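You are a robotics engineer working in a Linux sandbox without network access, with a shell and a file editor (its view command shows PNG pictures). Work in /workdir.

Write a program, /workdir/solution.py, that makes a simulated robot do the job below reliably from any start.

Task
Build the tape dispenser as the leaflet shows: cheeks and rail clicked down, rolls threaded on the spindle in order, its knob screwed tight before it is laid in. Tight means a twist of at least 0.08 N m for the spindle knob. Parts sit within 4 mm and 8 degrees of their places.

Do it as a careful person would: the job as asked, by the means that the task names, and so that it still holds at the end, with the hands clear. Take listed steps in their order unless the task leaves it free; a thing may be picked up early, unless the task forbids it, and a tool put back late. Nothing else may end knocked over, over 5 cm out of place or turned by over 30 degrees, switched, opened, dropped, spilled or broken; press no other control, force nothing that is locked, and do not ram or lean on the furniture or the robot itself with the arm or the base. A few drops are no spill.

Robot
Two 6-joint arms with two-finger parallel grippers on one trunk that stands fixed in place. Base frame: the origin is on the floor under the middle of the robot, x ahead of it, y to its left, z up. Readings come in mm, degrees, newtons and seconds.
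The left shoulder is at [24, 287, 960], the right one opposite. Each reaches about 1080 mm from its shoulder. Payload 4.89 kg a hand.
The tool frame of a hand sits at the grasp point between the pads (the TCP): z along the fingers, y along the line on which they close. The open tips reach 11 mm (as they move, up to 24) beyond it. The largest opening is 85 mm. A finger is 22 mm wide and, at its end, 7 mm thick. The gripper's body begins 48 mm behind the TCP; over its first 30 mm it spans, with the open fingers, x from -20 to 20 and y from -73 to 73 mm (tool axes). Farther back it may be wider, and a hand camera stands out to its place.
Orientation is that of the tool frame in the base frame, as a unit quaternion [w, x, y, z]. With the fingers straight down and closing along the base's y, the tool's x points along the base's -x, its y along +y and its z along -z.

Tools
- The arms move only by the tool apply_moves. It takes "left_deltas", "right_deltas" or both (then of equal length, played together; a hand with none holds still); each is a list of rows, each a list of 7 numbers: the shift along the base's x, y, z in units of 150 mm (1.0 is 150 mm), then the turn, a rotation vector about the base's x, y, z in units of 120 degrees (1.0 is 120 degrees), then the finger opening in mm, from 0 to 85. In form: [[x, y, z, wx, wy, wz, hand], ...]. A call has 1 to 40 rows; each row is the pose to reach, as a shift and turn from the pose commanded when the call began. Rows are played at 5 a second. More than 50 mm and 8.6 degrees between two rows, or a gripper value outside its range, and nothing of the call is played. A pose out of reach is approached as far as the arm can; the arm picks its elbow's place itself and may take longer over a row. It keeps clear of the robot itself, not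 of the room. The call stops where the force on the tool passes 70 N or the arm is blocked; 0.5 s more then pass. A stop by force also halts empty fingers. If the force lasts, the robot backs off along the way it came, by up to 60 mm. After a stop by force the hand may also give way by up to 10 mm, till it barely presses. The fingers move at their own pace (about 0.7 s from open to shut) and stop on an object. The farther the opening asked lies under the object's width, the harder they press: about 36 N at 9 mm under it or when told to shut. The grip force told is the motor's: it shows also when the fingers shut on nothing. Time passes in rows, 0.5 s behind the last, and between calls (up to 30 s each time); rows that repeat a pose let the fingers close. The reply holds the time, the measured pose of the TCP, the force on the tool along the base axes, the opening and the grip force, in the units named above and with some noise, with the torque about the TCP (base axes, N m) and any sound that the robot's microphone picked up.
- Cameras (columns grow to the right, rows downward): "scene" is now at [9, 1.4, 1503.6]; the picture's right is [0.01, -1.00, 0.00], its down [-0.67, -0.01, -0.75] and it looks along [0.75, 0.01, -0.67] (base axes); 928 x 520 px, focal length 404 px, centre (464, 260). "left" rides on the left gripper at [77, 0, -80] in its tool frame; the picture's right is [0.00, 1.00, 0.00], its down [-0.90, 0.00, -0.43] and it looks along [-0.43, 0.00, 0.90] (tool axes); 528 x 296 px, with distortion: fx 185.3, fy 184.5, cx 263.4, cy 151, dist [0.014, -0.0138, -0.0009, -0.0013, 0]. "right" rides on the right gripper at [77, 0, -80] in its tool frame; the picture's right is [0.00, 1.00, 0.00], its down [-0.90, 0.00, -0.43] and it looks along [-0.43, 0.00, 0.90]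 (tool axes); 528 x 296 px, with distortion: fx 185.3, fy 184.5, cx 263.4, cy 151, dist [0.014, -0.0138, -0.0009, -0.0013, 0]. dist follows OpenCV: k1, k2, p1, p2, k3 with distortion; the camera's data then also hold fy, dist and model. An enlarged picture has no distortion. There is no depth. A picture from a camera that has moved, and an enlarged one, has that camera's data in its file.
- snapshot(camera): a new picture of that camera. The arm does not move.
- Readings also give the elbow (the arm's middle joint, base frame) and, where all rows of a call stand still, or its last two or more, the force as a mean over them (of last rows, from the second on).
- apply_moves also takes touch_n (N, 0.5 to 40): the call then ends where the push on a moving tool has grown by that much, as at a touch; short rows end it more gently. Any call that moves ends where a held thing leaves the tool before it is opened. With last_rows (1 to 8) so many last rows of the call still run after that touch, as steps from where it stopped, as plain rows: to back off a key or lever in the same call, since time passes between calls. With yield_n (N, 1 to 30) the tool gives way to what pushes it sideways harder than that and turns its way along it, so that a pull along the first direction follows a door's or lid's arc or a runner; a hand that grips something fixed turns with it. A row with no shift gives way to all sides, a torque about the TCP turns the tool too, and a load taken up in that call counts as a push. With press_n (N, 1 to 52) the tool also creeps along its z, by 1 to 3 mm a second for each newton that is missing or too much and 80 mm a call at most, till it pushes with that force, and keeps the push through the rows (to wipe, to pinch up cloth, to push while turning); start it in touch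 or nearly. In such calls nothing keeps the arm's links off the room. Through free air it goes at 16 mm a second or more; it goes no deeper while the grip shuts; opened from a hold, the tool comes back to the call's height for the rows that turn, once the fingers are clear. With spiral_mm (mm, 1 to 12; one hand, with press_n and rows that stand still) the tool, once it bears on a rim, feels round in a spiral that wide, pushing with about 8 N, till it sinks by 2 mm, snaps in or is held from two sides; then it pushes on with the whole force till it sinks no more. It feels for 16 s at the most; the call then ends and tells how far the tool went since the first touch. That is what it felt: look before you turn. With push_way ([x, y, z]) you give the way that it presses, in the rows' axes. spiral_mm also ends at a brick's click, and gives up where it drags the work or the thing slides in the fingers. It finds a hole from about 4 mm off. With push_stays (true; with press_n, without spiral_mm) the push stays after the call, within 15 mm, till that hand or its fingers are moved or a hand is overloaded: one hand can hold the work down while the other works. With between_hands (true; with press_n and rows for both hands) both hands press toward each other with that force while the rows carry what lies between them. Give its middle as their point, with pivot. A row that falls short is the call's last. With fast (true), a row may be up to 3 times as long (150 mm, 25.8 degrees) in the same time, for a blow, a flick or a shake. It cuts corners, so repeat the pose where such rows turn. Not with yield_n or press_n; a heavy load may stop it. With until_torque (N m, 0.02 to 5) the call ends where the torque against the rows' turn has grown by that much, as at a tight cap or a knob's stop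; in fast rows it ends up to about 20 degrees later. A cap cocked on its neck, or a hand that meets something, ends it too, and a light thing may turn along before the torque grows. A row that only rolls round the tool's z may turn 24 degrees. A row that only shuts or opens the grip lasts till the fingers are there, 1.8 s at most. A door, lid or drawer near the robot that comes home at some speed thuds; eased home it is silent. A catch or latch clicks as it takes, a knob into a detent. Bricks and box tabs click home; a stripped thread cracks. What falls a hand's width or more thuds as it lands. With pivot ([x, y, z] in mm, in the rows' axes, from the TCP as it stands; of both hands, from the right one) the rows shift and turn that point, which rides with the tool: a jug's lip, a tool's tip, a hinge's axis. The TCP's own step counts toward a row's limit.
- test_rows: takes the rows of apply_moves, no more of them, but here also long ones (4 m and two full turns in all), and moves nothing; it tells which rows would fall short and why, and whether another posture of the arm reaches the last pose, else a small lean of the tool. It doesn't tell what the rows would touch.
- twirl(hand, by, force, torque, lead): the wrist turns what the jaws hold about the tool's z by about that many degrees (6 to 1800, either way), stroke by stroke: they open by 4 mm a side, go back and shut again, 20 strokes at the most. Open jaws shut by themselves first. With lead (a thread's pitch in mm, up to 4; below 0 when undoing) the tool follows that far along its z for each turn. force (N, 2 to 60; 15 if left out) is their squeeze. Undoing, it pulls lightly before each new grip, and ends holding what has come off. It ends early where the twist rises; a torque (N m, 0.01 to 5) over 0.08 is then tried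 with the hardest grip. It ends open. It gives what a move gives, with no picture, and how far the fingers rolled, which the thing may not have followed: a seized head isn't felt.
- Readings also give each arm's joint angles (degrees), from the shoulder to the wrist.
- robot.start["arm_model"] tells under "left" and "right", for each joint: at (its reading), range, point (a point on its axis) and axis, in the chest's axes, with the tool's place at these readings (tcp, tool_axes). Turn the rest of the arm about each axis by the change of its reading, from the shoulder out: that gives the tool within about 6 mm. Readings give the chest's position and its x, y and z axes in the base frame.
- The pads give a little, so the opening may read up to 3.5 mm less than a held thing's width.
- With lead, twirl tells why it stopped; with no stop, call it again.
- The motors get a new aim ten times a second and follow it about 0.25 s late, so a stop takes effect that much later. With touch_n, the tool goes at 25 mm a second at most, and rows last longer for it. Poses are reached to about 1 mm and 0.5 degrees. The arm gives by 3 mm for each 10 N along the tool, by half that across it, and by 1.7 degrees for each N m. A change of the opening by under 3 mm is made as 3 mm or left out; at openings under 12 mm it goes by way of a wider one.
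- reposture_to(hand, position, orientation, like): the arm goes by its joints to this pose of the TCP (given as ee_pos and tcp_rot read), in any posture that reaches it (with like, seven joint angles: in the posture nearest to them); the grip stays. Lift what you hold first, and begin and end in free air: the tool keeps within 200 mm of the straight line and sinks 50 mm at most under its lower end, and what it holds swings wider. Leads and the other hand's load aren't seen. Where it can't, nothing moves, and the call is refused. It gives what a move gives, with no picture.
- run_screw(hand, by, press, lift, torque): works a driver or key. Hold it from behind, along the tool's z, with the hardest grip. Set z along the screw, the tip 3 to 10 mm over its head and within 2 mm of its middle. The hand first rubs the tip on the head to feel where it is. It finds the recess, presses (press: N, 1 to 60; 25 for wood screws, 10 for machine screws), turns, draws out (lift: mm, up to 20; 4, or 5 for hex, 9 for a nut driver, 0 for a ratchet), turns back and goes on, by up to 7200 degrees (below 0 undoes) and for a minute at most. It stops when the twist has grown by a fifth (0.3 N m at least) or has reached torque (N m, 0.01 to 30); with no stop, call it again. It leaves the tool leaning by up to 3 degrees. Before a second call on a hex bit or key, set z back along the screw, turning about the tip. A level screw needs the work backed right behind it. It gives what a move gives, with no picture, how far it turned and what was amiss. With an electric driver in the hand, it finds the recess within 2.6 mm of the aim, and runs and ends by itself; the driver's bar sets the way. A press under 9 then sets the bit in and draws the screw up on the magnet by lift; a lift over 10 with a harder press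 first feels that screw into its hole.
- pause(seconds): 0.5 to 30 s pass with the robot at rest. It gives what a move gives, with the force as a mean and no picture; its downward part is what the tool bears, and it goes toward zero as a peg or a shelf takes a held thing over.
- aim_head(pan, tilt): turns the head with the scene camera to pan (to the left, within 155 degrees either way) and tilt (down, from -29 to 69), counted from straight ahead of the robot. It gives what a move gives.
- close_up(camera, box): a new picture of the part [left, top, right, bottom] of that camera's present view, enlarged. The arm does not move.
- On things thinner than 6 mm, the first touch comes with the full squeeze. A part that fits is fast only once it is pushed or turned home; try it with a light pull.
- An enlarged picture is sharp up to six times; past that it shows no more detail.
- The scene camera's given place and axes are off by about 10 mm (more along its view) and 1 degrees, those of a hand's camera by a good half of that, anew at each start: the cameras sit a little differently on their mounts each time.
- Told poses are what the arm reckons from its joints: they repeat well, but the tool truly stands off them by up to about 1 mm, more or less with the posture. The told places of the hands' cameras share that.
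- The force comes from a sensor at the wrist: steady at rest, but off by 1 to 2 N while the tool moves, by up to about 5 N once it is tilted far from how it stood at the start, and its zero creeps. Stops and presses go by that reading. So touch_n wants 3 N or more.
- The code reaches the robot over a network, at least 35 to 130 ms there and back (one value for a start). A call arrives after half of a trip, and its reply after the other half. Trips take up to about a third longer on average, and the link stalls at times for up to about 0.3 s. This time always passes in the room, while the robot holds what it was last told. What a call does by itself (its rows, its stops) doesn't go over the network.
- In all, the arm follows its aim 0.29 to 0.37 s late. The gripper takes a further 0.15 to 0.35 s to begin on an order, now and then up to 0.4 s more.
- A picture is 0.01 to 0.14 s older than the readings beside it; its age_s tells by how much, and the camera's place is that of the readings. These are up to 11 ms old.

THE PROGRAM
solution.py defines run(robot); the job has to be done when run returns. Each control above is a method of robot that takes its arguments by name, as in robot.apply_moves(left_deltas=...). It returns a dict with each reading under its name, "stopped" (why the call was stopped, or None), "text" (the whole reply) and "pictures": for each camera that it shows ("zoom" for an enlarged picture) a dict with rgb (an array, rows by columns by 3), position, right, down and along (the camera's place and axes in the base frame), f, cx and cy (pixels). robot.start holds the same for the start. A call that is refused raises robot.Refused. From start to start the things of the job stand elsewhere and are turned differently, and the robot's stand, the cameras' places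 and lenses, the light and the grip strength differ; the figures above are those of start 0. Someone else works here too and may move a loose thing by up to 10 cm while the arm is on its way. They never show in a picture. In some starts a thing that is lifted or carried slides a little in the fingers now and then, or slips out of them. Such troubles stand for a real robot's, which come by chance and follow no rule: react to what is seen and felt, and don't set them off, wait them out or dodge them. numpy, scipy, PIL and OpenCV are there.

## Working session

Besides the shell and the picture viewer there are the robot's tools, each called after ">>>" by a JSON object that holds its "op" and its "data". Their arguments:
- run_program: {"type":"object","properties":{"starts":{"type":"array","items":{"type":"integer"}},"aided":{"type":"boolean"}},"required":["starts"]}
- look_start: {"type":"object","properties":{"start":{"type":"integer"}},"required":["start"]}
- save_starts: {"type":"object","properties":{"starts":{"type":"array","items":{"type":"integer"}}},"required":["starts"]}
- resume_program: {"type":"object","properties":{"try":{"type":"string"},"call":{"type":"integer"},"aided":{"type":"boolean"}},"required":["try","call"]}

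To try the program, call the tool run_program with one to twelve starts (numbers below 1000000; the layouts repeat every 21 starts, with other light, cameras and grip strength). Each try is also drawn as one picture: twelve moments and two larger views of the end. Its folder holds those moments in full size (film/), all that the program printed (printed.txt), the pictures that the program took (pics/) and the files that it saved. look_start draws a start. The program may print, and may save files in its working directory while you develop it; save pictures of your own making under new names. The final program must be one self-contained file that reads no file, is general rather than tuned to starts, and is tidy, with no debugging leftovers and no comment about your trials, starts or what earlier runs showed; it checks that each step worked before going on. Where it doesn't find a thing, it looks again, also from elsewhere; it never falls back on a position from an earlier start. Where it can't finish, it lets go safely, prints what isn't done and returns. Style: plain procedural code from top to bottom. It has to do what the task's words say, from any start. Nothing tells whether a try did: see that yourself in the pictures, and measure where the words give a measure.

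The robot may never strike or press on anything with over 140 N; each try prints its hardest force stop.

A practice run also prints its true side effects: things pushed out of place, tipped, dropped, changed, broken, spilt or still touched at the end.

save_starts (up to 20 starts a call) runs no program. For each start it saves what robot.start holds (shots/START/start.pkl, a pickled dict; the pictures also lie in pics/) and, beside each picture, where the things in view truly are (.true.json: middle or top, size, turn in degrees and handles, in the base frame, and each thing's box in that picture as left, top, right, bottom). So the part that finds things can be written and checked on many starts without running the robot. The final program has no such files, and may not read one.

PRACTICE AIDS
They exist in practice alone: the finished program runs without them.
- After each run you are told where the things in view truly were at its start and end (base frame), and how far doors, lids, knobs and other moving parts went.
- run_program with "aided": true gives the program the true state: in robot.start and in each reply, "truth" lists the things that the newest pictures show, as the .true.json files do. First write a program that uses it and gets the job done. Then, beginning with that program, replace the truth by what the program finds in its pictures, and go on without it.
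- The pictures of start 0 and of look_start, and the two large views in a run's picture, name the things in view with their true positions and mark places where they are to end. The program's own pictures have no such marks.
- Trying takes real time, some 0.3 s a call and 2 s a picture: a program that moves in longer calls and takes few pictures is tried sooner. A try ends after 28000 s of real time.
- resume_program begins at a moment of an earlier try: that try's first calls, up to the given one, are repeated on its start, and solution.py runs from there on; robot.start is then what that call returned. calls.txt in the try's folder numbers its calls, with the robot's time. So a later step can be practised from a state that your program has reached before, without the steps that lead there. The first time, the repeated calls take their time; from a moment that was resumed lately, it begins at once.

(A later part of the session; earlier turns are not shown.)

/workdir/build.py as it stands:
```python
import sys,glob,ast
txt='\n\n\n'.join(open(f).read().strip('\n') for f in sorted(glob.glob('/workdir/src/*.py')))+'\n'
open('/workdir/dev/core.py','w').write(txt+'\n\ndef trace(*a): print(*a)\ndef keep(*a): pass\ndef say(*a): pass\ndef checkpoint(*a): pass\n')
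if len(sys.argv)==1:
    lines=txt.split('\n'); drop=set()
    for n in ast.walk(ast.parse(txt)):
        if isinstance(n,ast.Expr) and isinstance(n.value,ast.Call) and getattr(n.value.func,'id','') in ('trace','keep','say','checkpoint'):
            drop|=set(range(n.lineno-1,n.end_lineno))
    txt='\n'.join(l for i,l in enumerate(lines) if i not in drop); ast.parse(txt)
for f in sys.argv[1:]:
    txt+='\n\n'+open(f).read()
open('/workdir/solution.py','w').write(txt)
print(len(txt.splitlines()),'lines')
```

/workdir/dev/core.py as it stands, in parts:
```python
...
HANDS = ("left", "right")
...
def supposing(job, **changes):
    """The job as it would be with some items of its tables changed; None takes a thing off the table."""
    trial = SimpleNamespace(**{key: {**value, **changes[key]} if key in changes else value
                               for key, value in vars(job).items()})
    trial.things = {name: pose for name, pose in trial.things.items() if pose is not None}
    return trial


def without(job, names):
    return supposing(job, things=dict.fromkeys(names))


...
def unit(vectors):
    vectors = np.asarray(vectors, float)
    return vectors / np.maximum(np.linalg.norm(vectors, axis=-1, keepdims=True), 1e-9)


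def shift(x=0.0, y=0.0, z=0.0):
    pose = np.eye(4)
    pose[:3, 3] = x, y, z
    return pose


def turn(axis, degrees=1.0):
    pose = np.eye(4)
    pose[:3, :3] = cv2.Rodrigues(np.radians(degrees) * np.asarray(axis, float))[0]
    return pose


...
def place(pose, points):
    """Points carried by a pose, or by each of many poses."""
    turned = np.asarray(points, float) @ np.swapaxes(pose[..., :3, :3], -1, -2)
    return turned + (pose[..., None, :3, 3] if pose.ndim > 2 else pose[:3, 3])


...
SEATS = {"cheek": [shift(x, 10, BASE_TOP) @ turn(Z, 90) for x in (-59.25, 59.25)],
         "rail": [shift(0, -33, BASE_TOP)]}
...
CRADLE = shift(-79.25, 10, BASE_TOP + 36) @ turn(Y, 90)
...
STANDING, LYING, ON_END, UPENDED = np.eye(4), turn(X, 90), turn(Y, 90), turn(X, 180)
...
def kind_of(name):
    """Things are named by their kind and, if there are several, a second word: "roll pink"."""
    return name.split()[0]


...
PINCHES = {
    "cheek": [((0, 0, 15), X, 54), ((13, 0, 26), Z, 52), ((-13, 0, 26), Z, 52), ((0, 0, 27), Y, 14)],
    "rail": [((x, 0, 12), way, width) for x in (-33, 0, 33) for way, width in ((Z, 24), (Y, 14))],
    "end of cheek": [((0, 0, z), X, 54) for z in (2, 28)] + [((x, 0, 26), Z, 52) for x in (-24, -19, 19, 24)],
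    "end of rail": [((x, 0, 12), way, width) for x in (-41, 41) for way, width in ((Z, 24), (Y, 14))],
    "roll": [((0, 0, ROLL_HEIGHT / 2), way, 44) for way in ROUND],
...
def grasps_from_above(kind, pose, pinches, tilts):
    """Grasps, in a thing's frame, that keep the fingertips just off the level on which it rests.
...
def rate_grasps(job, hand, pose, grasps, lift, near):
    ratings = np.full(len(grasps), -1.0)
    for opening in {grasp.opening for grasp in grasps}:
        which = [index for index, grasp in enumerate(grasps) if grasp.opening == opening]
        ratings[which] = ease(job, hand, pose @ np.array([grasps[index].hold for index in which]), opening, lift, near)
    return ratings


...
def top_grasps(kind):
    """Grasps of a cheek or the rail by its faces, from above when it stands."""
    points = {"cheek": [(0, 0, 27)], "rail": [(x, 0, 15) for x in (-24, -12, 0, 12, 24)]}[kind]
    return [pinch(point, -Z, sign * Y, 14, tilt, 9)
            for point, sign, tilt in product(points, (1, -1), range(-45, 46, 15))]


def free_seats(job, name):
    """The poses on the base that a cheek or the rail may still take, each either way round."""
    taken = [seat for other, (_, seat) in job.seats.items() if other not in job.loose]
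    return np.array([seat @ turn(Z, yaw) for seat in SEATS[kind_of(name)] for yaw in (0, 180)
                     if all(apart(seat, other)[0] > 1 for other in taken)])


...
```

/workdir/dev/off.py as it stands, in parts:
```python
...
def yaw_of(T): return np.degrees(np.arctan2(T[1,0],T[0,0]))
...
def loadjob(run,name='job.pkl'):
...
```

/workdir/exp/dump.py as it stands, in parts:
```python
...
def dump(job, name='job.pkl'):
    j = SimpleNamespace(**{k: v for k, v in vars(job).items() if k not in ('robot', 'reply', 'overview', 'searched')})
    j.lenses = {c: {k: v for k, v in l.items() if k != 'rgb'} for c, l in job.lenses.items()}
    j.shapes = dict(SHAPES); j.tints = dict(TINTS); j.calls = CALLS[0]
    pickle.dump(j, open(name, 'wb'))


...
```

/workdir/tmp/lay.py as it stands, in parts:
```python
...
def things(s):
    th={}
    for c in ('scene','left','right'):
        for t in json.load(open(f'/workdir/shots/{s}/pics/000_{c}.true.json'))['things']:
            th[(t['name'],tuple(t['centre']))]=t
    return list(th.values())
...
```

```bash
cd /workdir && cat src/30_arm.py && cat dev/off.py exp/dump.py exp/cont.py exp/e.py; ls runs/057_start609
```

```text
# ---------------------------------------------------------------- the arms and what they could hit

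SHOULDER = np.array([60.0, 420.0, 960.0])
MIRROR = {"left": np.eye(4), "right": np.diag([1.0, -1.0, 1.0, 1.0])}
JOINT_LOW = np.array([-165, -90, 14, -60, 22, -170])
JOINT_HIGH = np.array([165, 107, 158, 267, 158, 170])
PARKED = np.array([-8.0, -22.0, 112.0, 90.0, 90.0, -8.0])
HAND_CAMERA = shift(77, 0, -80) @ turn(Y, -25.5) @ turn(Z, 90)
WORKING_WIDTH = 760.0
UPWARD = 0.25
CLUTTER_CORNER = np.array([-400.0, -700.0, 0.0])
CLUTTER_CELL = 8.0


def arm_at(hand, joints):
    """For rows of six joint angles: the tool's poses, and the middles and radii of balls that fill the links."""
    pan, lift, bend, pitch, yaw, roll = np.radians(np.atleast_2d(joints)).T[..., None]
    out = np.cos(pan) * X - np.sin(pan) * Y
    side = np.sin(pan) * X + np.cos(pan) * Y
    shoulder = SHOULDER - 138 * side
    elbow = shoulder + 425 * (np.sin(lift) * out + np.cos(lift) * Z)
    wrist = elbow + 131 * side + 392 * (np.sin(lift + bend) * out + np.cos(lift + bend) * Z)
    link = np.cos(lift + bend - pitch) * out - np.sin(lift + bend - pitch) * Z
    z = np.sin(yaw) * np.cross(side, link) - np.cos(yaw) * side
    x = np.sin(roll) * np.cross(z, link) - np.cos(roll) * link
    bent, flange = wrist - 127 * side, wrist - 127 * side + 100 * link
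    tools = np.tile(np.eye(4), (len(z), 1, 1))
    tools[:, :3] = np.stack([x, np.cross(z, x), z, flange + 242 * z], -1)
    limbs = [(shoulder, elbow, 6, 75), (elbow + 131 * side, wrist, 8, 54), (wrist + 22 * side, wrist, 2, 68),
             (wrist - 40 * side, bent, 3, 54), (bent - 22 * link, flange, 3, 54),
             (flange - 22 * z, flange + 40 * z, 2, 54)]
    middles = np.concatenate([np.linspace(start, end, count, axis=1) for start, end, count, _ in limbs], 1)
    radii = np.concatenate([np.full(count, radius) for _, _, count, radius in limbs])
    return MIRROR[hand] @ tools @ MIRROR[hand], middles @ MIRROR[hand][:3, :3], radii


def joints_for(hand, tools):
    """Joint angles for tool poses, elbow up and wrist unflipped; not-a-number where out of reach."""
    tools = MIRROR[hand] @ np.reshape(tools, (-1, 4, 4)) @ MIRROR[hand]
    x, z = tools[:, :3, 0], tools[:, :3, 2]
    flange = tools[:, :3, 3] - 242 * z - SHOULDER
    with np.errstate(invalid="ignore"):
        pan = -np.arctan2(flange[:, 1], flange[:, 0]) - np.arcsin(134 / np.hypot(flange[:, 0], flange[:, 1]))
        out = np.outer(np.cos(pan), X) - np.outer(np.sin(pan), Y)
        side = np.cross(Z, out)
        link = unit(np.cross(z, side))
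        wrist = flange - 100 * link
        ahead, height = (wrist * out).sum(1), wrist[:, 2]
        bend = np.arccos((ahead ** 2 + height ** 2 - 425 ** 2 - 392 ** 2) / (2 * 425 * 392))
        lift = np.arctan2(ahead, height) - np.arctan2(392 * np.sin(bend), 425 + 392 * np.cos(bend))
        pitch = (lift + bend + np.arctan2(link[:, 2], (link * out).sum(1)) + 1.35) % (2 * np.pi) - 1.35
        yaw = np.arccos(-(z * side).sum(1))
        roll = np.arctan2((x * np.cross(z, link)).sum(1), -(x * link).sum(1))
    return np.degrees(np.column_stack([pan, lift, bend, pitch, yaw, roll]))


def joint_room(joints):
    """How far the nearest joint is from its limit; below zero where a pose is out of reach."""
    return np.nan_to_num(np.minimum(joints - JOINT_LOW, JOINT_HIGH - joints).min(-1), nan=-99.0)


def tip_reach(opening):
    """How far the fingertips stand beyond the tool's grasp point."""
    return np.sqrt(57 ** 2 - (opening / 2 - 5.5) ** 2) - 32.4


@lru_cache(None)
def gripper_balls(opening):
    """Rows of x, y, z and radius in the tool's frame; the first 30 fill the pads."""
    tip, half = tip_reach(opening), opening / 2
    swing = np.radians(46 * (1 - opening / 85) - 7)
    knuckle = (30.6 + 31.7 * np.cos(swing), -83.5 + 31.7 * np.sin(swing))
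    chain = [(30.6, -83.5), knuckle, (half + 25.7, tip - 51), (half + 9, tip - 30)]
    outer = np.vstack([np.linspace(start, end, 4)[:3] for start, end in zip(chain, chain[1:])])
    inner = np.linspace((17, -70), (half + 9, tip - 45), 3)
    pads = [(x, half + 3.5, tip - back, 3.5) for x in (-7.5, 0, 7.5) for back in (3.5, 10, 17, 24, 31)]
    rest = [(x, half + 6.8, tip - back, 6.8) for x in (-5, 5) for back in (13, 22, 31)]
    rest += [(x, y, z, 9.5) for x in (-6, 6) for y, z in outer] + [(x, y, z, 9.5) for x in (-11, 11) for y, z in inner]
    rest += [(0, 15, -69, 21)]
    body = [(*point, 21) for point in ring(22, -94, 18)] + [(0, 0, z, 45) for z in (-115, -145, -175)]
    body += [(-42, 0, -92, 19), (-42, 0, -110, 19), (55, 0, -100, 21), (78, 0, -97, 24)]
    pads, rest = np.array(pads), np.array(rest)
    return np.vstack([pads, pads * [1, -1, 1, 1], rest, rest * [1, -1, 1, 1], body])


def robot_balls(hand, tools, opening, load=None):
    """Middles and radii of balls that fill an arm, its gripper and its load, for each tool pose."""
    balls = gripper_balls(round(opening))
    if load:
        points = place(load.grip, skin(kind_of(load.name), 9.0)[0])
        balls = np.vstack([balls, np.column_stack([points, np.zeros(len(points))])])
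    _, links, radii = arm_at(hand, np.nan_to_num(joints_for(hand, tools)))
    middles = np.concatenate([place(np.reshape(tools, (-1, 4, 4)), balls[:, :3]), links], 1)
    return middles, np.concatenate([balls[:, 3], radii])


def robot_now(job, hand):
    middles, radii = robot_balls(hand, job.tool[hand], job.opening[hand], job.load[hand])
    return middles[0], radii


def room_at(job, points, skip=()):
    """Distance from points to the nearest thing on the table, the table itself or the wall."""
    room = np.full(len(points), 200.0)
    spare = {"leaflet": -6 if job.cramped else 6, "wall": 30, "table": job.headroom}
    for name, pose in job.things.items():
        kind = kind_of(name)
        if name in skip:
            continue
        near = slice(None)
        if kind not in ("table", "wall", "leaflet"):
            near = np.abs(points - pose[:3, 3]).max(1) < 260
        room[near] = np.minimum(room[near], distance_to(kind, pose, points[near]) - spare.get(kind, 0))
    if job.clutter is not None:
        cells = (place(inverse(job.things["table"]), points) - CLUTTER_CORNER) / CLUTTER_CELL
        room = np.minimum(room, ndimage.map_coordinates(job.clutter, cells.T, order=1, cval=200.0))
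    return room


def clearance(job, hand, tools, opening, load=None, skip=(), alone=False):
    """For each tool pose, how far the arm and its load keep from all else; below zero if it can't be taken."""
    tools = np.reshape(tools, (-1, 4, 4))
    clear = np.full(len(tools), -99.0)
    reached = np.flatnonzero(joint_room(joints_for(hand, tools)) > 0)
    others, other_radii = robot_now(job, OTHER[hand])
    for batch in np.array_split(reached, len(reached) // 100 + 1) if len(reached) else []:
        middles, radii = robot_balls(hand, tools[batch], opening, load)
        points = middles.reshape(-1, 3)
        room = np.minimum(room_at(job, points, skip), WORKING_WIDTH - np.abs(points[:, 1]))
        trunk = np.hypot(np.maximum(points[:, 0] - 60, 0), np.maximum(np.abs(points[:, 1]) - 60, 0)) - 90
        room = np.where(trunk < 100, np.minimum(room, trunk), room)
        if not alone:
            near = np.flatnonzero((cdist(points, others[::8]).min(1) < 260))
            room[near] = np.minimum(room[near], (cdist(points[near], others) - other_radii).min(1))
        clear[batch] = (room.reshape(len(batch), -1) - radii - job.girth * (radii > 50)).min(1)
    return clear


import sys,json,glob,pickle,time
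sys.path.insert(0,'/workdir/dev'); sys.path.insert(0,'/workdir/tmp')
from core import *
def blank():
    return SimpleNamespace(tool={h:arm_at(h,PARKED)[0][0] for h in HANDS},opening={h:85. for h in HANDS},asked={h:85. for h in HANDS},
        load={h:None for h in HANDS},things={},clutter=None,loose=list(PARTS),seats={},setbacks=0,headroom=0.,girth=0.,cramped=False,mounts={c:np.eye(4) for c in ('scene','left','right')})
def loadpic(f):
    f=f[:-4] if f.endswith('.png') else f
    c=json.load(open(f+'.json')); c['rgb']=cv2.imread(f+'.png')[:,:,::-1].copy(); return c
def draw(job,view,name,pose,im=None,col=(0,255,0),spacing=None,k=1):
    if im is None: im=cv2.resize(view.rgb.astype(np.uint8)[:,:,::-1].copy(),None,fx=k,fy=k,interpolation=cv2.INTER_CUBIC)
    kind=kind_of(name); eye=eye_of(job,view)
    l,_=edges_of(kind,pose,eye,spacing or max(1.5,np.ptp(bounds_of(kind),axis=0).max()/100)); P=place(pose,l); P=P[in_sight(job,view,name,pose,P)]
    for u in project(view,eye,P)[0]:
        u=(u+.5)*k-.5
        cv2.circle(im,(int(round(u[0]*8)),int(round(u[1]*8))),6,col,-1,cv2.LINE_AA,3)
    return im
def mont(ims,cols,w,out='/workdir/tmp/m.png'):
    ims=[cv2.resize(i,(w,int(w*ims[0].shape[0]/ims[0].shape[1])),interpolation=cv2.INTER_AREA) for i in ims]
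    while len(ims)%cols: ims.append(ims[0]*0)
    cv2.imwrite(out,np.vstack([np.hstack(ims[i:i+cols]) for i in range(0,len(ims),cols)]))
def label(im,t):
    cv2.putText(im,str(t),(4,24),0,0.8,(255,255,0),2); return im
def yaw_of(T): return np.degrees(np.arctan2(T[1,0],T[0,0]))
import lay
def true_things(s,th=None):
    th=th or pickle.load(open(f'/workdir/survey/{s}/truth.pkl','rb')); out={}; n=0
    for t in th:
        nm=t['name']; c=t['centre']; z=t['foot_top_z'][0]
        if nm=='dispenser base': out['base']=shift(c[0],c[1],z)@turn(Z,t['yaw'])
        elif nm=='tape spindle': out['spindle']=shift(c[0],c[1],z)
        elif nm=='spindle knob': out['knob']=shift(c[0],c[1],z)
        elif nm.endswith('tape roll'): out['roll '+nm.split()[0]]=shift(c[0],c[1],z)
        elif nm=='tape rail': out['rail']=shift(*c)@turn(Z,t['yaw'])@turn(X,90)@shift(0,0,-12)
        elif nm=='dispenser cheek': n+=1; out[f'cheek {n}']=shift(*c)@turn(Z,t['yaw']+90)@turn(X,90)@shift(0,0,-26)
    return out
def true_table(s):
    red=[x for x in lay.things(s) if x['name']=='red pen barrel'][0]['centre']
    return shift(red[0],red[1],740)@turn(Z,-45 if s in(3,6,13,18,19) else 0)@shift(170,-40,0)
def mid(name,T): return place(T,middle_of(kind_of(name)))
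def loadjob(run,name='job.pkl'):
    j=pickle.load(open(f'/workdir/runs/{run}/{name}','rb'))
    def fix(o,seen):
        if id(o) in seen: return
        seen.add(id(o))
        if isinstance(o,SimpleNamespace):
            if hasattr(o,'maps'): o.rgb=o.rgb.astype(np.float32); o.size=np.array(o.rgb.shape[1::-1]); vars(o).setdefault('loads',{})
            for v in vars(o).values(): fix(v,seen)
        elif isinstance(o,(list,tuple)):
            for v in o: fix(v,seen)
        elif isinstance(o,dict):
            for v in o.values(): fix(v,seen)
    vars(j).setdefault('loose',list(PARTS)); vars(j).setdefault('headroom',0.); vars(j).setdefault('girth',0.); vars(j).setdefault('knob_turns',0.); SHAPES.update(getattr(j,'shapes',{})); TINTS.update(getattr(j,'tints',{})); skin.cache_clear(); bounds_of.cache_clear()
    fix(j,set()); return j
def drawall(job,v,k=1):
    im=None
    for n,T in job.things.items():
        if n!='wall': im=draw(job,v,n,T,im,k=k,col=(0,0,255) if kind_of(n) in('table','leaflet') else (255,0,0))
    return im
import pickle, time, copy, sys

CALLS = [0]
OUT = []


class Counting:
    def __init__(self, robot): self._r = robot
    def __getattr__(self, k):
        v = getattr(self._r, k)
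        if k in ('start', 'Refused'): return v
        def call(*a, **kw):
            CALLS[0] += 1
            return v(*a, **kw)
        return call


def trace(*a):
    with open('trace.txt', 'a') as f: print(CALLS[0], *a, file=f)


def dump(job, name='job.pkl'):
    j = SimpleNamespace(**{k: v for k, v in vars(job).items() if k not in ('robot', 'reply', 'overview', 'searched')})
    j.lenses = {c: {k: v for k, v in l.items() if k != 'rgb'} for c, l in job.lenses.items()}
    j.shapes = dict(SHAPES); j.tints = dict(TINTS); j.calls = CALLS[0]
    pickle.dump(j, open(name, 'wb'))


def checkpoint(job, title):
    if isinstance(title, Exception):
        import traceback
        frames = traceback.extract_tb(title.__traceback__)
        trace('Setback', title, '<', ' '.join(f.name for f in frames[1:]))
        if not isinstance(title, Setback): trace('BUG', traceback.format_exc()); print('BUG', repr(title))
        tb = title.__traceback__
        while tb.tb_next: tb = tb.tb_next
        job.extra = {k: v for k, v in tb.tb_frame.f_locals.items() if isinstance(v, (str, np.ndarray)) and np.size(v) < 100}
        dump(job, f's{CALLS[0]}.pkl'); del job.extra
        return
    trace('=====', title, 'robot time', job.reply['time_s'], 'cpu', round(time.process_time()))
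    dump(job, 'end.pkl' if title == 'end' else f'c{CALLS[0]}.pkl')


def undump(robot, run, name='job.pkl'):
    j = pickle.load(open(f'/workdir/runs/{run}/{name}', 'rb'))
    for k in ('debug', 'views', 'before', 'extra', 'log', 'overview'): vars(j).pop(k, None)
    SHAPES.update(vars(j).pop('shapes', {})); TINTS.update(vars(j).pop('tints', {})); vars(j).setdefault('loose', list(PARTS))
    CALLS[0] = vars(j).pop('calls', 0)
    for k, v in dict(seats={}, last_seen={}, searched=[], headroom=0.0, setbacks=0, cramped=False, clicks=0, girth=0.0, knob_turns=0.0, chance=np.random.default_rng(0)).items(): vars(j).setdefault(k, v)
    j.robot = robot
    note(j, robot.start if 'left_ee_pos' in robot.start else robot.pause(seconds=0.5))
    return j


def keep(job, name, view, before, after, more=()):
    for v in more:
        CALLS[0] -= 1; keep(job, name, v, before, after); CALLS[0] += 1
    im = cv2.resize(view.rgb.astype(np.uint8)[:, :, ::-1].copy(), None, fx=1, fy=1)
    kind, eye = kind_of(name), eye_of(job, view)
    for pose, col in ((before, (0, 0, 255)), (after, (0, 255, 0))):
        P = place(pose, edges_of(kind, pose, eye, max(2.5, np.ptp(bounds_of(kind), axis=0).max() / 60))[0])
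        for u in project(view, eye, P[in_sight(job, view, name, pose, P)])[0]:
            cv2.circle(im, (int(round(u[0] * 8)), int(round(u[1] * 8))), 6, col, -1, cv2.LINE_AA, 3)
    cv2.putText(im, f'{CALLS[0]} {name}', (4, 24), 0, 0.8, (255, 255, 0), 2)
    cv2.imwrite(f'fit_{CALLS[0]:04d}.jpg', im)
    v = SimpleNamespace(**dict(vars(view), maps={}, rgb=view.rgb.astype(np.uint8)))
    job.extra = dict(view=v, name=name, before=before, after=after, by=sys._getframe(1).f_code.co_name)
    clutter, job.clutter = job.clutter, None
    dump(job, f'v{CALLS[0]:04d}.pkl'); del job.extra; job.clutter = clutter


def say(job, hand, ref, tag=''):
    r = job.reply; d = step_between(ref, job.tool[hand])
    extra = [l for l in r['text'].split('\n') if not l.startswith(('left_', 'right_', 'chest', 'head', 'time_s', 'right joints allow', 'left joints allow'))]
    trace(tag, 'F', r[hand + '_contact_force'], 'T', r[hand + '_ft_torque'], 'gap', r[hand + '_finger_gap'], ' '.join(extra)[:300])


whole_run = run


def run(robot):
    whole_run(Counting(robot))


def carry_on(job, count=99):
    left = [s for s in STEPS[1:] if s[1] in (lay_in, draw_base) or (s[2] if len(s) > 2 else 'knob') in job.loose][:count]
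    while left and persist(job, *left[0][1:]):
        checkpoint(job, left[0][0])
        left.pop(0)
    persist(job, free_hands)
    print("Not done: " + ", ".join(title for title, *_ in left) + "." if left else "built")
    checkpoint(job, "end")
def run(robot):
    global ease
    job = undump(Counting(robot), '051_start505', 's193.pkl')
    old = ease
    job.cramped = True
    for name, lo, hi in (('roll yellow', -0.6, 0), ('roll teal', -0.8, -0.6), ('roll purple', -1.1, -0.95)):
        ease = lambda job, hand, tools, *a: np.where((tools[:, 2, 2] > lo) & (tools[:, 2, 2] < hi), old(job, hand, tools, *a), -1)
        plan = plan_drawing_out(job, name)
        print(name, plan and (centre_of(job, name) + plan.move[:3, 3]).round())
        try:
            if plan: draw_out(job, name, plan)
        except Setback as s:
            print(s); free_hands(job)
c123.pkl
c179.pkl
c213.pkl
c232.pkl
c253.pkl
c27.pkl
c272.pkl
c291.pkl
c310.pkl
c33.pkl
c347.pkl
c71.pkl
calls.txt
end.pkl
film
film.png
fit_0033.jpg
fit_0039.jpg
fit_0041.jpg
fit_0047.jpg
fit_0048.jpg
fit_0055.jpg
fit_0056.jpg
fit_0071.jpg
fit_0078.jpg
fit_0080.jpg
fit_0084.jpg
fit_0092.jpg
fit_0094.jpg
fit_0100.jpg
fit_0101.jpg
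fit_0108.jpg
fit_0109.jpg
fit_0123.jpg
fit_0129.jpg
fit_0133.jpg
fit_0135.jpg
fit_0139.jpg
fit_0147.jpg
fit_0149.jpg
fit_0155.jpg
fit_0156.jpg
fit_0163.jpg
fit_0164.jpg
fit_0179.jpg
fit_0186.jpg
fit_0188.jpg
fit_0192.jpg
fit_0200.jpg
fit_0202.jpg
fit_0206.jpg
fit_0207.jpg
fit_0219.jpg
fit_0221.jpg
fit_0225.jpg
fit_0226.jpg
fit_0239.jpg
fit_0241.jpg
fit_0246.jpg
fit_0247.jpg
fit_0259.jpg
fit_0261.jpg
fit_0265.jpg
fit_0266.jpg
fit_0278.jpg
fit_0280.jpg
fit_0284.jpg
fit_0285.jpg
fit_0297.jpg
fit_0299.jpg
fit_0303.jpg
fit_0304.jpg
fit_0317.jpg
fit_0319.jpg
fit_0324.jpg
fit_0326.jpg
fit_0331.jpg
fit_0332.jpg
fit_0355.jpg
fit_0357.jpg
fit_0361.jpg
fit_0368.jpg
fit_0370.jpg
fit_0374.jpg
fit_0382.jpg
fit_0385.jpg
fit_0391.jpg
fit_0393.jpg
fit_0397.jpg
fit_0404.jpg
fit_0406.jpg
fit_0410.jpg
fit_0418.jpg
fit_0421.jpg
fit_0427.jpg
fit_0429.jpg
fit_0433.jpg
fit_0440.jpg
fit_0442.jpg
fit_0446.jpg
fit_0454.jpg
fit_0457.jpg
fit_0463.jpg
fit_0465.jpg
fit_0469.jpg
fit_0476.jpg
fit_0478.jpg
fit_0482.jpg
fit_0490.jpg
fit_0493.jpg
fit_0499.jpg
fit_0501.jpg
fit_0505.jpg
fit_0512.jpg
fit_0514.jpg
fit_0518.jpg
fit_0526.jpg
fit_0529.jpg
pics
printed.txt
s385.pkl
s421.pkl
s457.pkl
s493.pkl
s529.pkl
solution.py
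trace.txt
v0033.pkl
v0039.pkl
v0041.pkl
v0047.pkl
v0048.pkl
v0055.pkl
v0056.pkl
v0071.pkl
v0078.pkl
v0080.pkl
v0084.pkl
v0092.pkl
v0094.pkl
v0100.pkl
v0101.pkl
v0108.pkl
v0109.pkl
v0123.pkl
v0129.pkl
v0133.pkl
v0135.pkl
v0139.pkl
v0147.pkl
v0149.pkl
v0155.pkl
v0156.pkl
v0163.pkl
v0164.pkl
v0179.pkl
v0186.pkl
v0188.pkl
v0192.pkl
v0200.pkl
v0202.pkl
v0206.pkl
v0207.pkl
v0219.pkl
v0221.pkl
v0225.pkl
v0226.pkl
v0239.pkl
v0241.pkl
v0246.pkl
v0247.pkl
v0259.pkl
v0261.pkl
v0265.pkl
v0266.pkl
v0278.pkl
v0280.pkl
v0284.pkl
v0285.pkl
v0297.pkl
v0299.pkl
v0303.pkl
v0304.pkl
v0317.pkl
v0319.pkl
v0324.pkl
v0326.pkl
v0331.pkl
v0332.pkl
v0355.pkl
v0357.pkl
v0361.pkl
v0368.pkl
v0370.pkl
v0374.pkl
v0382.pkl
v0385.pkl
v0391.pkl
v0393.pkl
v0397.pkl
v0404.pkl
v0406.pkl
v0410.pkl
v0418.pkl
v0421.pkl
v0427.pkl
v0429.pkl
v0433.pkl
v0440.pkl
v0442.pkl
v0446.pkl
v0454.pkl
v0457.pkl
v0463.pkl
v0465.pkl
v0469.pkl
v0476.pkl
v0478.pkl
v0482.pkl
v0490.pkl
v0493.pkl
v0499.pkl
v0501.pkl
v0505.pkl
v0512.pkl
v0514.pkl
v0518.pkl
v0526.pkl
v0529.pkl
```

```bash
cd /workdir && cat runs/057_start609/trace.txt | cut -c1-200 | sed -n '1,40p;95,130p'; ls runs | tail -40; cat tmp/lay.py | head -40
```

```text
6 base 0.39/0.29
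6 spindle 0.49/0.37
6 cheek one 0.51/0.46
6 cheek two 0.50/0.44
6 rail 0.70/0.66
6 knob 0.56/0.41
6 roll pink 0.44/0.35
6 roll orange 0.55/0.42
6 roll yellow 0.47/0.33
6 roll green 0.63/0.52
6 roll teal 0.53/0.42
6 roll purple 0.64/0.50
26 again spindle left 0.55 0.42
26 again cheek one left 0.64 0.4
26 again cheek two left 0.61 0.33
26 again knob left 0.5 0.22
26 again roll pink left 0.27 0.15
26 again roll orange left 0.49 0.24
26 again roll green left 0.51 0.47
26 again roll purple left 0.53 0.42
26 again cheek one left 0.52 0.32
26 again cheek two left 0.6 0.31
26 again knob left 0.46 0.2
26 again roll orange left 0.48 0.21
26 again roll green left 0.44 0.31
26 again roll purple left 0.41 0.28
26 again base left 0.42 0.31
26 again spindle left 0.53 0.42
26 again cheek two left 0.42 0.19
26 again roll orange left 0.39 0.2
26 again roll green left 0.46 0.36
26 again base left 0.39 0.25
26 again spindle left 0.49 0.36
26 again cheek two left 0.49 0.37
26 again roll orange left 0.29 0.17
26 again roll green left 0.5 0.36
26 again spindle right 0.48 0.37
26 again cheek one right 0.54 0.49
26 again cheek two right 0.57 0.34
26 again knob right 0.57 0.38
26 again cheek one right 0.56 0.49
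26 again cheek two right 0.58 0.34
26 again knob right 0.55 0.35
26 again roll pink right 0.41 0.27
26 again roll orange right 0.4 0.12
26 again roll green right 0.38 0.31
26 again roll purple right 0.45 0.17
26 again spindle right 0.54 0.45
26 again cheek one right 0.58 0.46
26 again cheek two right 0.5 0.2
26 again knob right 0.58 0.32
26 again roll pink right 0.34 0.19
26 again roll orange right 0.44 0.28
26 again roll green right 0.5 0.46
26 again roll purple right 0.51 0.44
26 again base right 0.47 0.3
26 again spindle right 0.55 0.45
26 again cheek two right 0.39 0.17
26 again roll orange right 0.45 0.18
26 again roll green right 0.5 0.39
26 again base right 0.52 0.41
26 again spindle right 0.49 0.37
26 again cheek one right 0.59 0.47
26 again cheek two right 0.51 0.33
26 again knob right 0.47 0.28
26 again roll orange right 0.39 0.17
26 again roll green right 0.46 0.35
26 55
27 ===== find the parts robot time 106.0 cpu 92
30 again base scene 0.49 0.41
30 again spindle scene 0.56 0.44
30 again cheek one scene 0.52 0.48
30 again cheek two scene 0.5 0.43
30 again rail scene 0.72 0.66
30 again knob scene 0.56 0.4
30 again roll pink scene 0.42 0.34
045_start401
045_start403
045_start408
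045_start410
045_start415
046_start420
046_start423
046_start426
046_start433
046_start438
046_start439
047_start426
047_start439
048_start439
049_start505
049_start509
049_start511
049_start512
049_start514
049_start516
050_start505
051_start505
052_start505
053_start505
054_start505
055_start433
055_start505
055_start526
056_start518
056_start519
056_start521
056_start528
056_start531
056_start543
057_start609
057_start611
057_start613
057_start615
057_start618
057_start620
import json,glob,pickle,numpy as np
def things(s):
    th={}
    for c in ('scene','left','right'):
        for t in json.load(open(f'/workdir/shots/{s}/pics/000_{c}.true.json'))['things']:
            th[(t['name'],tuple(t['centre']))]=t
    return list(th.values())
if __name__=='__main__':
  for s in range(20):
    st=pickle.load(open(f'shots/{s}/start.pkl','rb'))
    out=[]
    for t in sorted(things(s),key=lambda t:t['name']):
        n=t['name']
        if 'pen' in n.split() or 'ink' in n or 'nib' in n: continue
        c=t['centre']
        dl=np.hypot(c[0]-60,c[1]-420); dr=np.hypot(c[0]-60,c[1]+420)
        n=n.replace(' tape roll','').replace('dispenser ','').replace('tape ','').replace('spindle knob','knob')
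        out.append(f"{n[:4]}({c[0]:.0f},{c[1]:.0f}"+(f",{t['yaw']:.0f}°" if n in('base','leaflet') else '')+f")[{min(dl,dr):.0f}{'L' if dl<dr else 'R'}]"+('' if t['foot_top_z'][0]==740 else f"z{t['foot_top_z']}"))
    print(s,st['chest position'][2],' '.join(out))
```

View /workdir/runs/057_start609/film.png

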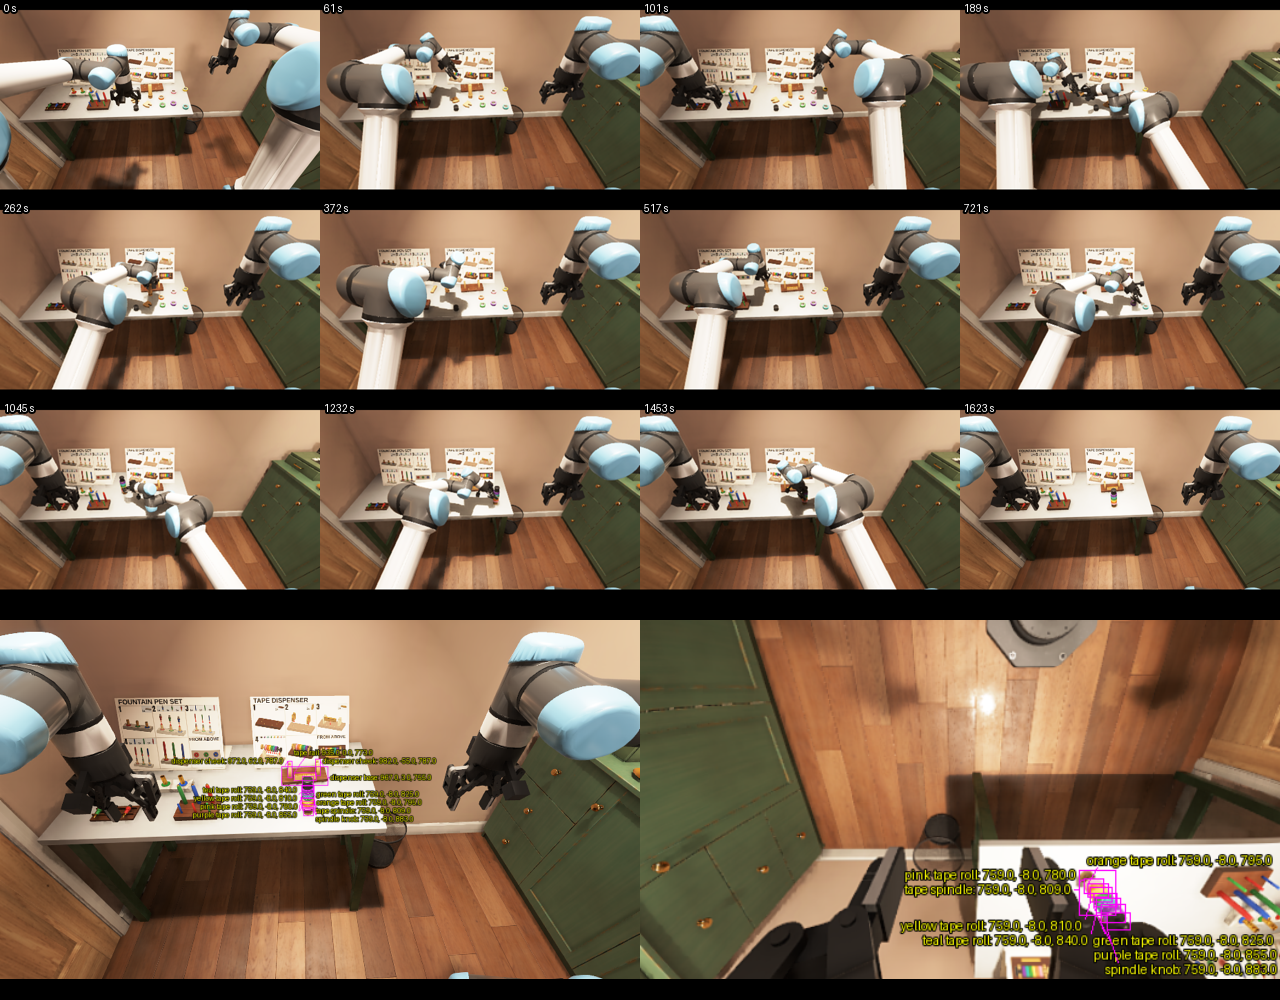

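```bash
cd /workdir && cat > tmp/s6.py <<'EOF'
import sys; sys.path.insert(0,'/workdir/dev')
from off import *
import core, os, re
from multiprocessing import Pool
runs={}
for d in sorted(glob.glob('/workdir/runs/0[3-9]*_start*')):
    s=int(d.split('start')[1]); cs=sorted(glob.glob(d+'/c*.pkl'),key=lambda f:int(re.findall(r'c(\d+)\.pkl',f)[0]))
    cs=[c for c in cs if int(re.findall(r'c(\d+)\.pkl',c)[0])<60]
    if cs: runs[s%21]=(os.path.basename(d),os.path.basename(cs[0]))
pickle.dump(runs,open('/workdir/tmp/layruns.pkl','wb'))
def parts(job):
    bare, base = without(job, [name for name in job.loose if name != "base"]), job.things["base"]
    mounted = {f"{kind} {index}": base @ seat for kind in SEATS for index, seat in enumerate(SEATS[kind])}
    rolls = grasps_from_above("spindle", STANDING, PINCHES["rolls"], (-90, -75, -60, -45,-30,30, 45, 60, 75, 90))
    tasks = [(supposing(bare, things=mounted), base @ CRADLE, rolls, ("base", *mounted))]
    for name in ['cheek one','rail']:
        grasps = [grasp for grasp in top_grasps(kind_of(name)) if abs(grasp.tilt) <= 30]
        tasks += [(bare, base @ seat, grasps, ("base",)) for seat in free_seats(job, name)[::2]]
    return [max(rate_grasps(trial, hand, goal, grasps, 30, near).max() for hand in HANDS) for trial, goal, grasps, near in tasks]
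def one(L):
    job=loadjob(*runs[L]); job.cramped=False; job.setbacks=0; B=job.things['base']
    t=time.time(); p=parts(job)
    out=f"{L} {runs[L]} base {B[0,3]:.0f} {B[1,3]:.0f} {yaw_of(B):.0f} {np.round(p,2)} {time.time()-t:.1f}s"
    if min(p)<0.7:
        for way in (0,25,-25):
            out+=f"\n    way {way}: "+' '.join(f"{yaw}:{np.round(parts(supposing(job,things={'base':shift(*place(turn(Z,way),42*unit(B[:3,3]*[-1,-1,0])))@B@turn(Z,yaw)})),1)}" for yaw in (0,-20,20))
    return out
with Pool(4,maxtasksperchild=1) as P:
    for o in P.imap(one,sorted(runs)): print(o,flush=True)
EOF
nproc; python build.py exp/dump.py && timeout 560 python tmp/s6.py
```

```text
2
2504 lines
0 ('057_start609', 'c27.pkl') base 969 3 -85 [-0.01  1.    1.    0.6 ] 0.2s
    way 0: 0:[0.1 1.  1.  1. ] -20:[0.9 1.  1.  1. ] 20:[-0.  1.  1.  1.]
    way 25: 0:[0.1 1.  1.  1. ] -20:[0.9 1.  1.  1. ] 20:[-0.  1.  1.  1.]
    way -25: 0:[-0.6  1.   1.   1. ] -20:[0.9 1.  1.  1. ] 20:[-0.  1.  1.  1.]
1 ('055_start526', 'c38.pkl') base 803 -89 -177 [1. 1. 1. 1.] 0.6s
2 ('057_start611', 'c26.pkl') base 845 -63 82 [1. 1. 1. 1.] 0.4s
3 ('056_start528', 'c26.pkl') base 703 -65 -143 [1. 1. 1. 1.] 0.6s
4 ('057_start613', 'c26.pkl') base 864 118 -90 [1. 1. 1. 1.] 0.5s
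5 ('039_start215', 'c26.pkl') base 899 61 -88 [0.49 1.   1.   1.  ] 0.3s
    way 0: 0:[1. 1. 1. 1.] -20:[1. 1. 1. 1.] 20:[0.9 1.  1.  1. ]
    way 25: 0:[1. 1. 1. 1.] -20:[1. 1. 1. 1.] 20:[0.6 1.  1.  1. ]
    way -25: 0:[1. 1. 1. 1.] -20:[1. 1. 1. 1.] 20:[1. 1. 1. 1.]
6 ('057_start615', 'c51.pkl') base 671 -2 -137 [1. 1. 1. 1.] 0.7s
7 ('040_start301', 'c37.pkl') base 904 -116 -93 [1. 1. 1. 1.] 0.4s
8 ('040_start302', 'c26.pkl') base 920 -78 -87 [0.87 1.   1.   1.  ] 0.3s
9 ('057_start618', 'c38.pkl') base 920 29 -95 [0.83 1.   1.   1.  ] 0.4s
10 ('040_start304', 'c27.pkl') base 865 41 166 [1. 1. 1. 1.] 0.5s
11 ('057_start620', 'c26.pkl') base 899 -16 -101 [1. 1. 1. 1.] 0.5s
12 ('037_start117', 'c26.pkl') base 901 59 -90 [0.63 1.   1.   1.  ] 0.4s
    way 0: 0:[1. 1. 1. 1.] -20:[1. 1. 1. 1.] 20:[0.9 1.  1.  1. ]
    way 25: 0:[1. 1. 1. 1.] -20:[1. 1. 1. 1.] 20:[0.5 1.  1.  1. ]
    way -25: 0:[0.9 1.  1.  1. ] -20:[1. 1. 1. 1.] 20:[1. 1. 1. 1.]
13 ('055_start433', 'c53.pkl') base 638 66 45 [1. 1. 1. 1.] 0.5s
14 ('056_start518', 'c26.pkl') base 902 70 -93 [0.73 1.   1.   1.  ] 0.4s
15 ('056_start519', 'c27.pkl') base 900 60 -90 [0.65 1.   1.   1.  ] 0.4s
    way 0: 0:[1. 1. 1. 1.] -20:[1. 1. 1. 1.] 20:[0.9 1.  1.  1. ]
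    way 25: 0:[1. 1. 1. 1.] -20:[1. 1. 1. 1.] 20:[0.5 1.  1.  1. ]
    way -25: 0:[0.9 1.  1.  1. ] -20:[1. 1. 1. 1.] 20:[1. 1. 1. 1.]
16 ('037_start37', 'c26.pkl') base 901 103 -93 [0.35 1.   1.   1.  ] 0.4s
    way 0: 0:[1. 1. 1. 1.] -20:[1. 1. 1. 1.] 20:[1. 1. 1. 1.]
    way 25: 0:[0.9 1.  1.  1. ] -20:[1. 1. 1. 1.] 20:[1. 1. 1. 1.]
    way -25: 0:[1. 1. 1. 1.] -20:[1. 1. 1. 1.] 20:[1. 1. 1. 1.]
17 ('056_start521', 'c33.pkl') base 950 -39 -90 [0.24 1.   1.   1.  ] 0.3s
    way 0: 0:[0.9 1.  1.  1. ] -20:[1. 1. 1. 1.] 20:[-0.1  1.   1.   1. ]
    way 25: 0:[0.9 1.  1.  1. ] -20:[1. 1. 1. 1.] 20:[-0.  1.  1.  1.]
    way -25: 0:[0.9 1.  1.  1. ] -20:[1. 1. 1. 1.] 20:[-0.1  1.   1.   1. ]
18 ('056_start543', 'c25.pkl') base 659 76 -134 [1. 1. 1. 1.] 0.6s
19 ('047_start439', 'c27.pkl') base 768 9 36 [1. 1. 1. 1.] 0.4s
```

```bash
cd /workdir && grep -n "def look_again" -A32 src/60_look.py; grep -n "def check_on" -A28 src/60_look.py; grep -n "def take_stock" -A30 src/60_look.py;  grep -n "def find_again" -A32 src/60_look.py
```

```text
173:def look_again(job, hand, name):
174-    """After a setback the thing has just been checked on, so its faint outline in the right place will do."""
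175-    view = picture_of(job, hand, kind_of(name), job.things[name], 20)
176-    if job.setbacks and not find_again(job, name, view, 24, 0):
177-        if fit(job, [view], name, job.things[name], 4).support > 0.2:
178-            return 0.0
179-    return find_in(job, view, name)
180-
181-
182-def check_on(job, name):
183-    """Makes sure from close by that a thing is where it is thought to be, and the bare base the right way round."""
184-    view = go_and_look(job, points_round(centre_of(job, name), 110), lambda view: share_in_sight(job, view, name) - 0.2)
185-    if view:
186-        park(job, view.camera)
187-    find_in(job, view or picture_of(job, "scene", kind_of(name), job.things[name], 20), name)
188-    if view and name == "base" and CHEEKS[0] in job.loose and CHEEKS[0] not in job.seats:
189-        job.things[name] = right_way_round(job, [view], job.things[name])
190-
191-
192-def rail_holes_down(job):
193-    """Looks at one of the rail's two narrow sides, and turns its pose so that the holes are on its underside."""
194-    pose = job.things["rail"]
195-    flip = shift(z=24) @ turn(Y, 180)
196-    sides = [pose, pose @ flip]
197-    line = along_line((-45, 0, -0.1), (45, 0, -0.1), 0.5)
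198-
199-    def sight(view, side):
200-        facing = unit(side[:3, 3] - eye_of(job, view)[:3, 3]) @ side[:3, 2]
201-        return min(facing, 0.7) * in_sight(job, view, "rail", pose, place(side, line[::8])).mean() - 0.25
202-
203-    view = go_and_look(job, points_round(centre_of(job, "rail"), 65),
204-                       lambda view: max(sight(view, side) for side in sides), (110, 170, 250))
205-    if view is None:
182:def check_on(job, name):
183-    """Makes sure from close by that a thing is where it is thought to be, and the bare base the right way round."""
184-    view = go_and_look(job, points_round(centre_of(job, name), 110), lambda view: share_in_sight(job, view, name) - 0.2)
185-    if view:
186-        park(job, view.camera)
187-    find_in(job, view or picture_of(job, "scene", kind_of(name), job.things[name], 20), name)
188-    if view and name == "base" and CHEEKS[0] in job.loose and CHEEKS[0] not in job.seats:
189-        job.things[name] = right_way_round(job, [view], job.things[name])
190-
191-
192-def rail_holes_down(job):
193-    """Looks at one of the rail's two narrow sides, and turns its pose so that the holes are on its underside."""
194-    pose = job.things["rail"]
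195-    flip = shift(z=24) @ turn(Y, 180)
196-    sides = [pose, pose @ flip]
197-    line = along_line((-45, 0, -0.1), (45, 0, -0.1), 0.5)
198-
199-    def sight(view, side):
200-        facing = unit(side[:3, 3] - eye_of(job, view)[:3, 3]) @ side[:3, 2]
201-        return min(facing, 0.7) * in_sight(job, view, "rail", pose, place(side, line[::8])).mean() - 0.25
202-
203-    view = go_and_look(job, points_round(centre_of(job, "rail"), 65),
204-                       lambda view: max(sight(view, side) for side in sides), (110, 170, 250))
205-    if view is None:
206-        return False
207-    side = max(sides, key=lambda side: sight(view, side))
208-    find_in(job, view, "rail")
209-    side = job.things["rail"] @ inverse(pose) @ side
210-    job.things["rail"] = side if shows_holes(job, view, side) else side @ flip
401:def take_stock(job):
402-    """Checks from the head that the loose parts lie where they were, and looks for those that don't."""
403-    for hand in HANDS:
404-        park(job, hand)
405-    pictures, job.headroom = table_pictures(job), 0.0
406-    for name in job.last_seen:
407-        job.things.pop(name, None)
408-    for name in list(job.last_seen):
409-        retrieve(job, name, pictures)
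410-    for name in [name for name in job.loose if name in job.things]:
411-        view = max([view for view, _ in pictures], key=lambda view: share_in_sight(job, view, name))
412-        found = find_again(job, name, view, 4, 0)
413-        if (not found or apart(found.pose, job.things[name])[0] > 8) and share_in_sight(job, view, name) > 0.7:
414-            trace("gone", name)
415-            del job.things[name]
416-    for name in job.loose:
417-        if name not in job.things and name not in job.last_seen:
418-            retrieve(job, name, pictures)
419-
420-
421-def survey(job):
422-    """Finds all that the job needs, and learns how the cameras sit."""
423-    job.things, job.clutter, job.mounts = {}, None, {camera: np.eye(4) for camera in PICTURE_SIZE}
424-    for hand in HANDS:
425-        follow(job, hand, arc(hand, job.tool[hand], arm_at(hand, PARKED)[0][0], None), 45.0)
426-    find_desk(job)
427-    for hand in HANDS:
428-        park(job, hand)
429-    sightings, pictures = [], table_pictures(job)
430-    for name in PARTS:
431-        found = next(iter(resting_finds(job, name, pictures)), None)
128:def find_again(job, name, view, radius, twist):
129-    """Looks for a thing near its known place, turned by at most `twist`; None if it isn't there."""
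130-    pose, middle = job.things[name], centre_of(job, name) * [1, 1, 0]
131-    unmoved = appraise(job, view, name, pose, 4)
132-    if not unmoved.sightings:
133-        return unmoved
134-    rests = [turn(Z, yaw) @ shift(*-middle) @ pose for yaw in np.arange(-twist, twist + 1, 5)]
135-    finds = [unmoved] + search(job, view, name, rests, spots_round(middle, radius, 0), 4, 2)
136-    found = max(finds, key=lambda find: (find.merit + find.support / 4)
137-                * (1 + 0.35 * np.exp(-(apart(find.pose, pose)[0] * 4 / max(radius, 24)) ** 2)))
138-    trace("again", name, view.camera, round(found.support, 2), round(found.merit, 2))
139-    return found if found.support > 0.4 or found.support > 0.27 and found.merit > SURE / 2 else None
140-
141-
142-def blended(job, view, name, seen):
143-    """Weighs the pose in which a picture shows a thing against the one that it was thought to have.
144-    A picture tells little along its line of sight, and the less, the flatter it looks."""
145-    pose, before = job.things[name], centre_of(job, name)
146-    ray = unit(before - eye_of(job, view)[:3, 3])
147-    ways = unit([ray * [1, 1, 0], np.cross(Z, ray)])
148-    move = ways @ (place(seen, middle_of(kind_of(name))) - before)
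149-    blur = 0.5 / np.array([max(abs(ray[2]), 0.15), 1]) ** 3
150-    doubt = 2 * (1 + (np.sum(move ** 2 / (2 + blur)) / 8) ** 2)
151-    shares = doubt / (doubt + blur)
152-    spin = turn(step_between(pose, seen)[1], shares.mean())
153-    trace("look", name, np.round(move, 1), np.round(shares, 2))
154-    return shift(*before + (shares * move) @ ways) @ spin @ shift(*-before) @ pose
155-
156-
157-def find_in(job, view, name):
158-    """Corrects a thing's place by a picture, and returns by how much. After a big jump it is searched for anew.
159-    A lying cheek is nearly square, so it is tried in every turn."""
160-    kind, pose, before = kind_of(name), job.things[name], centre_of(job, name)
```

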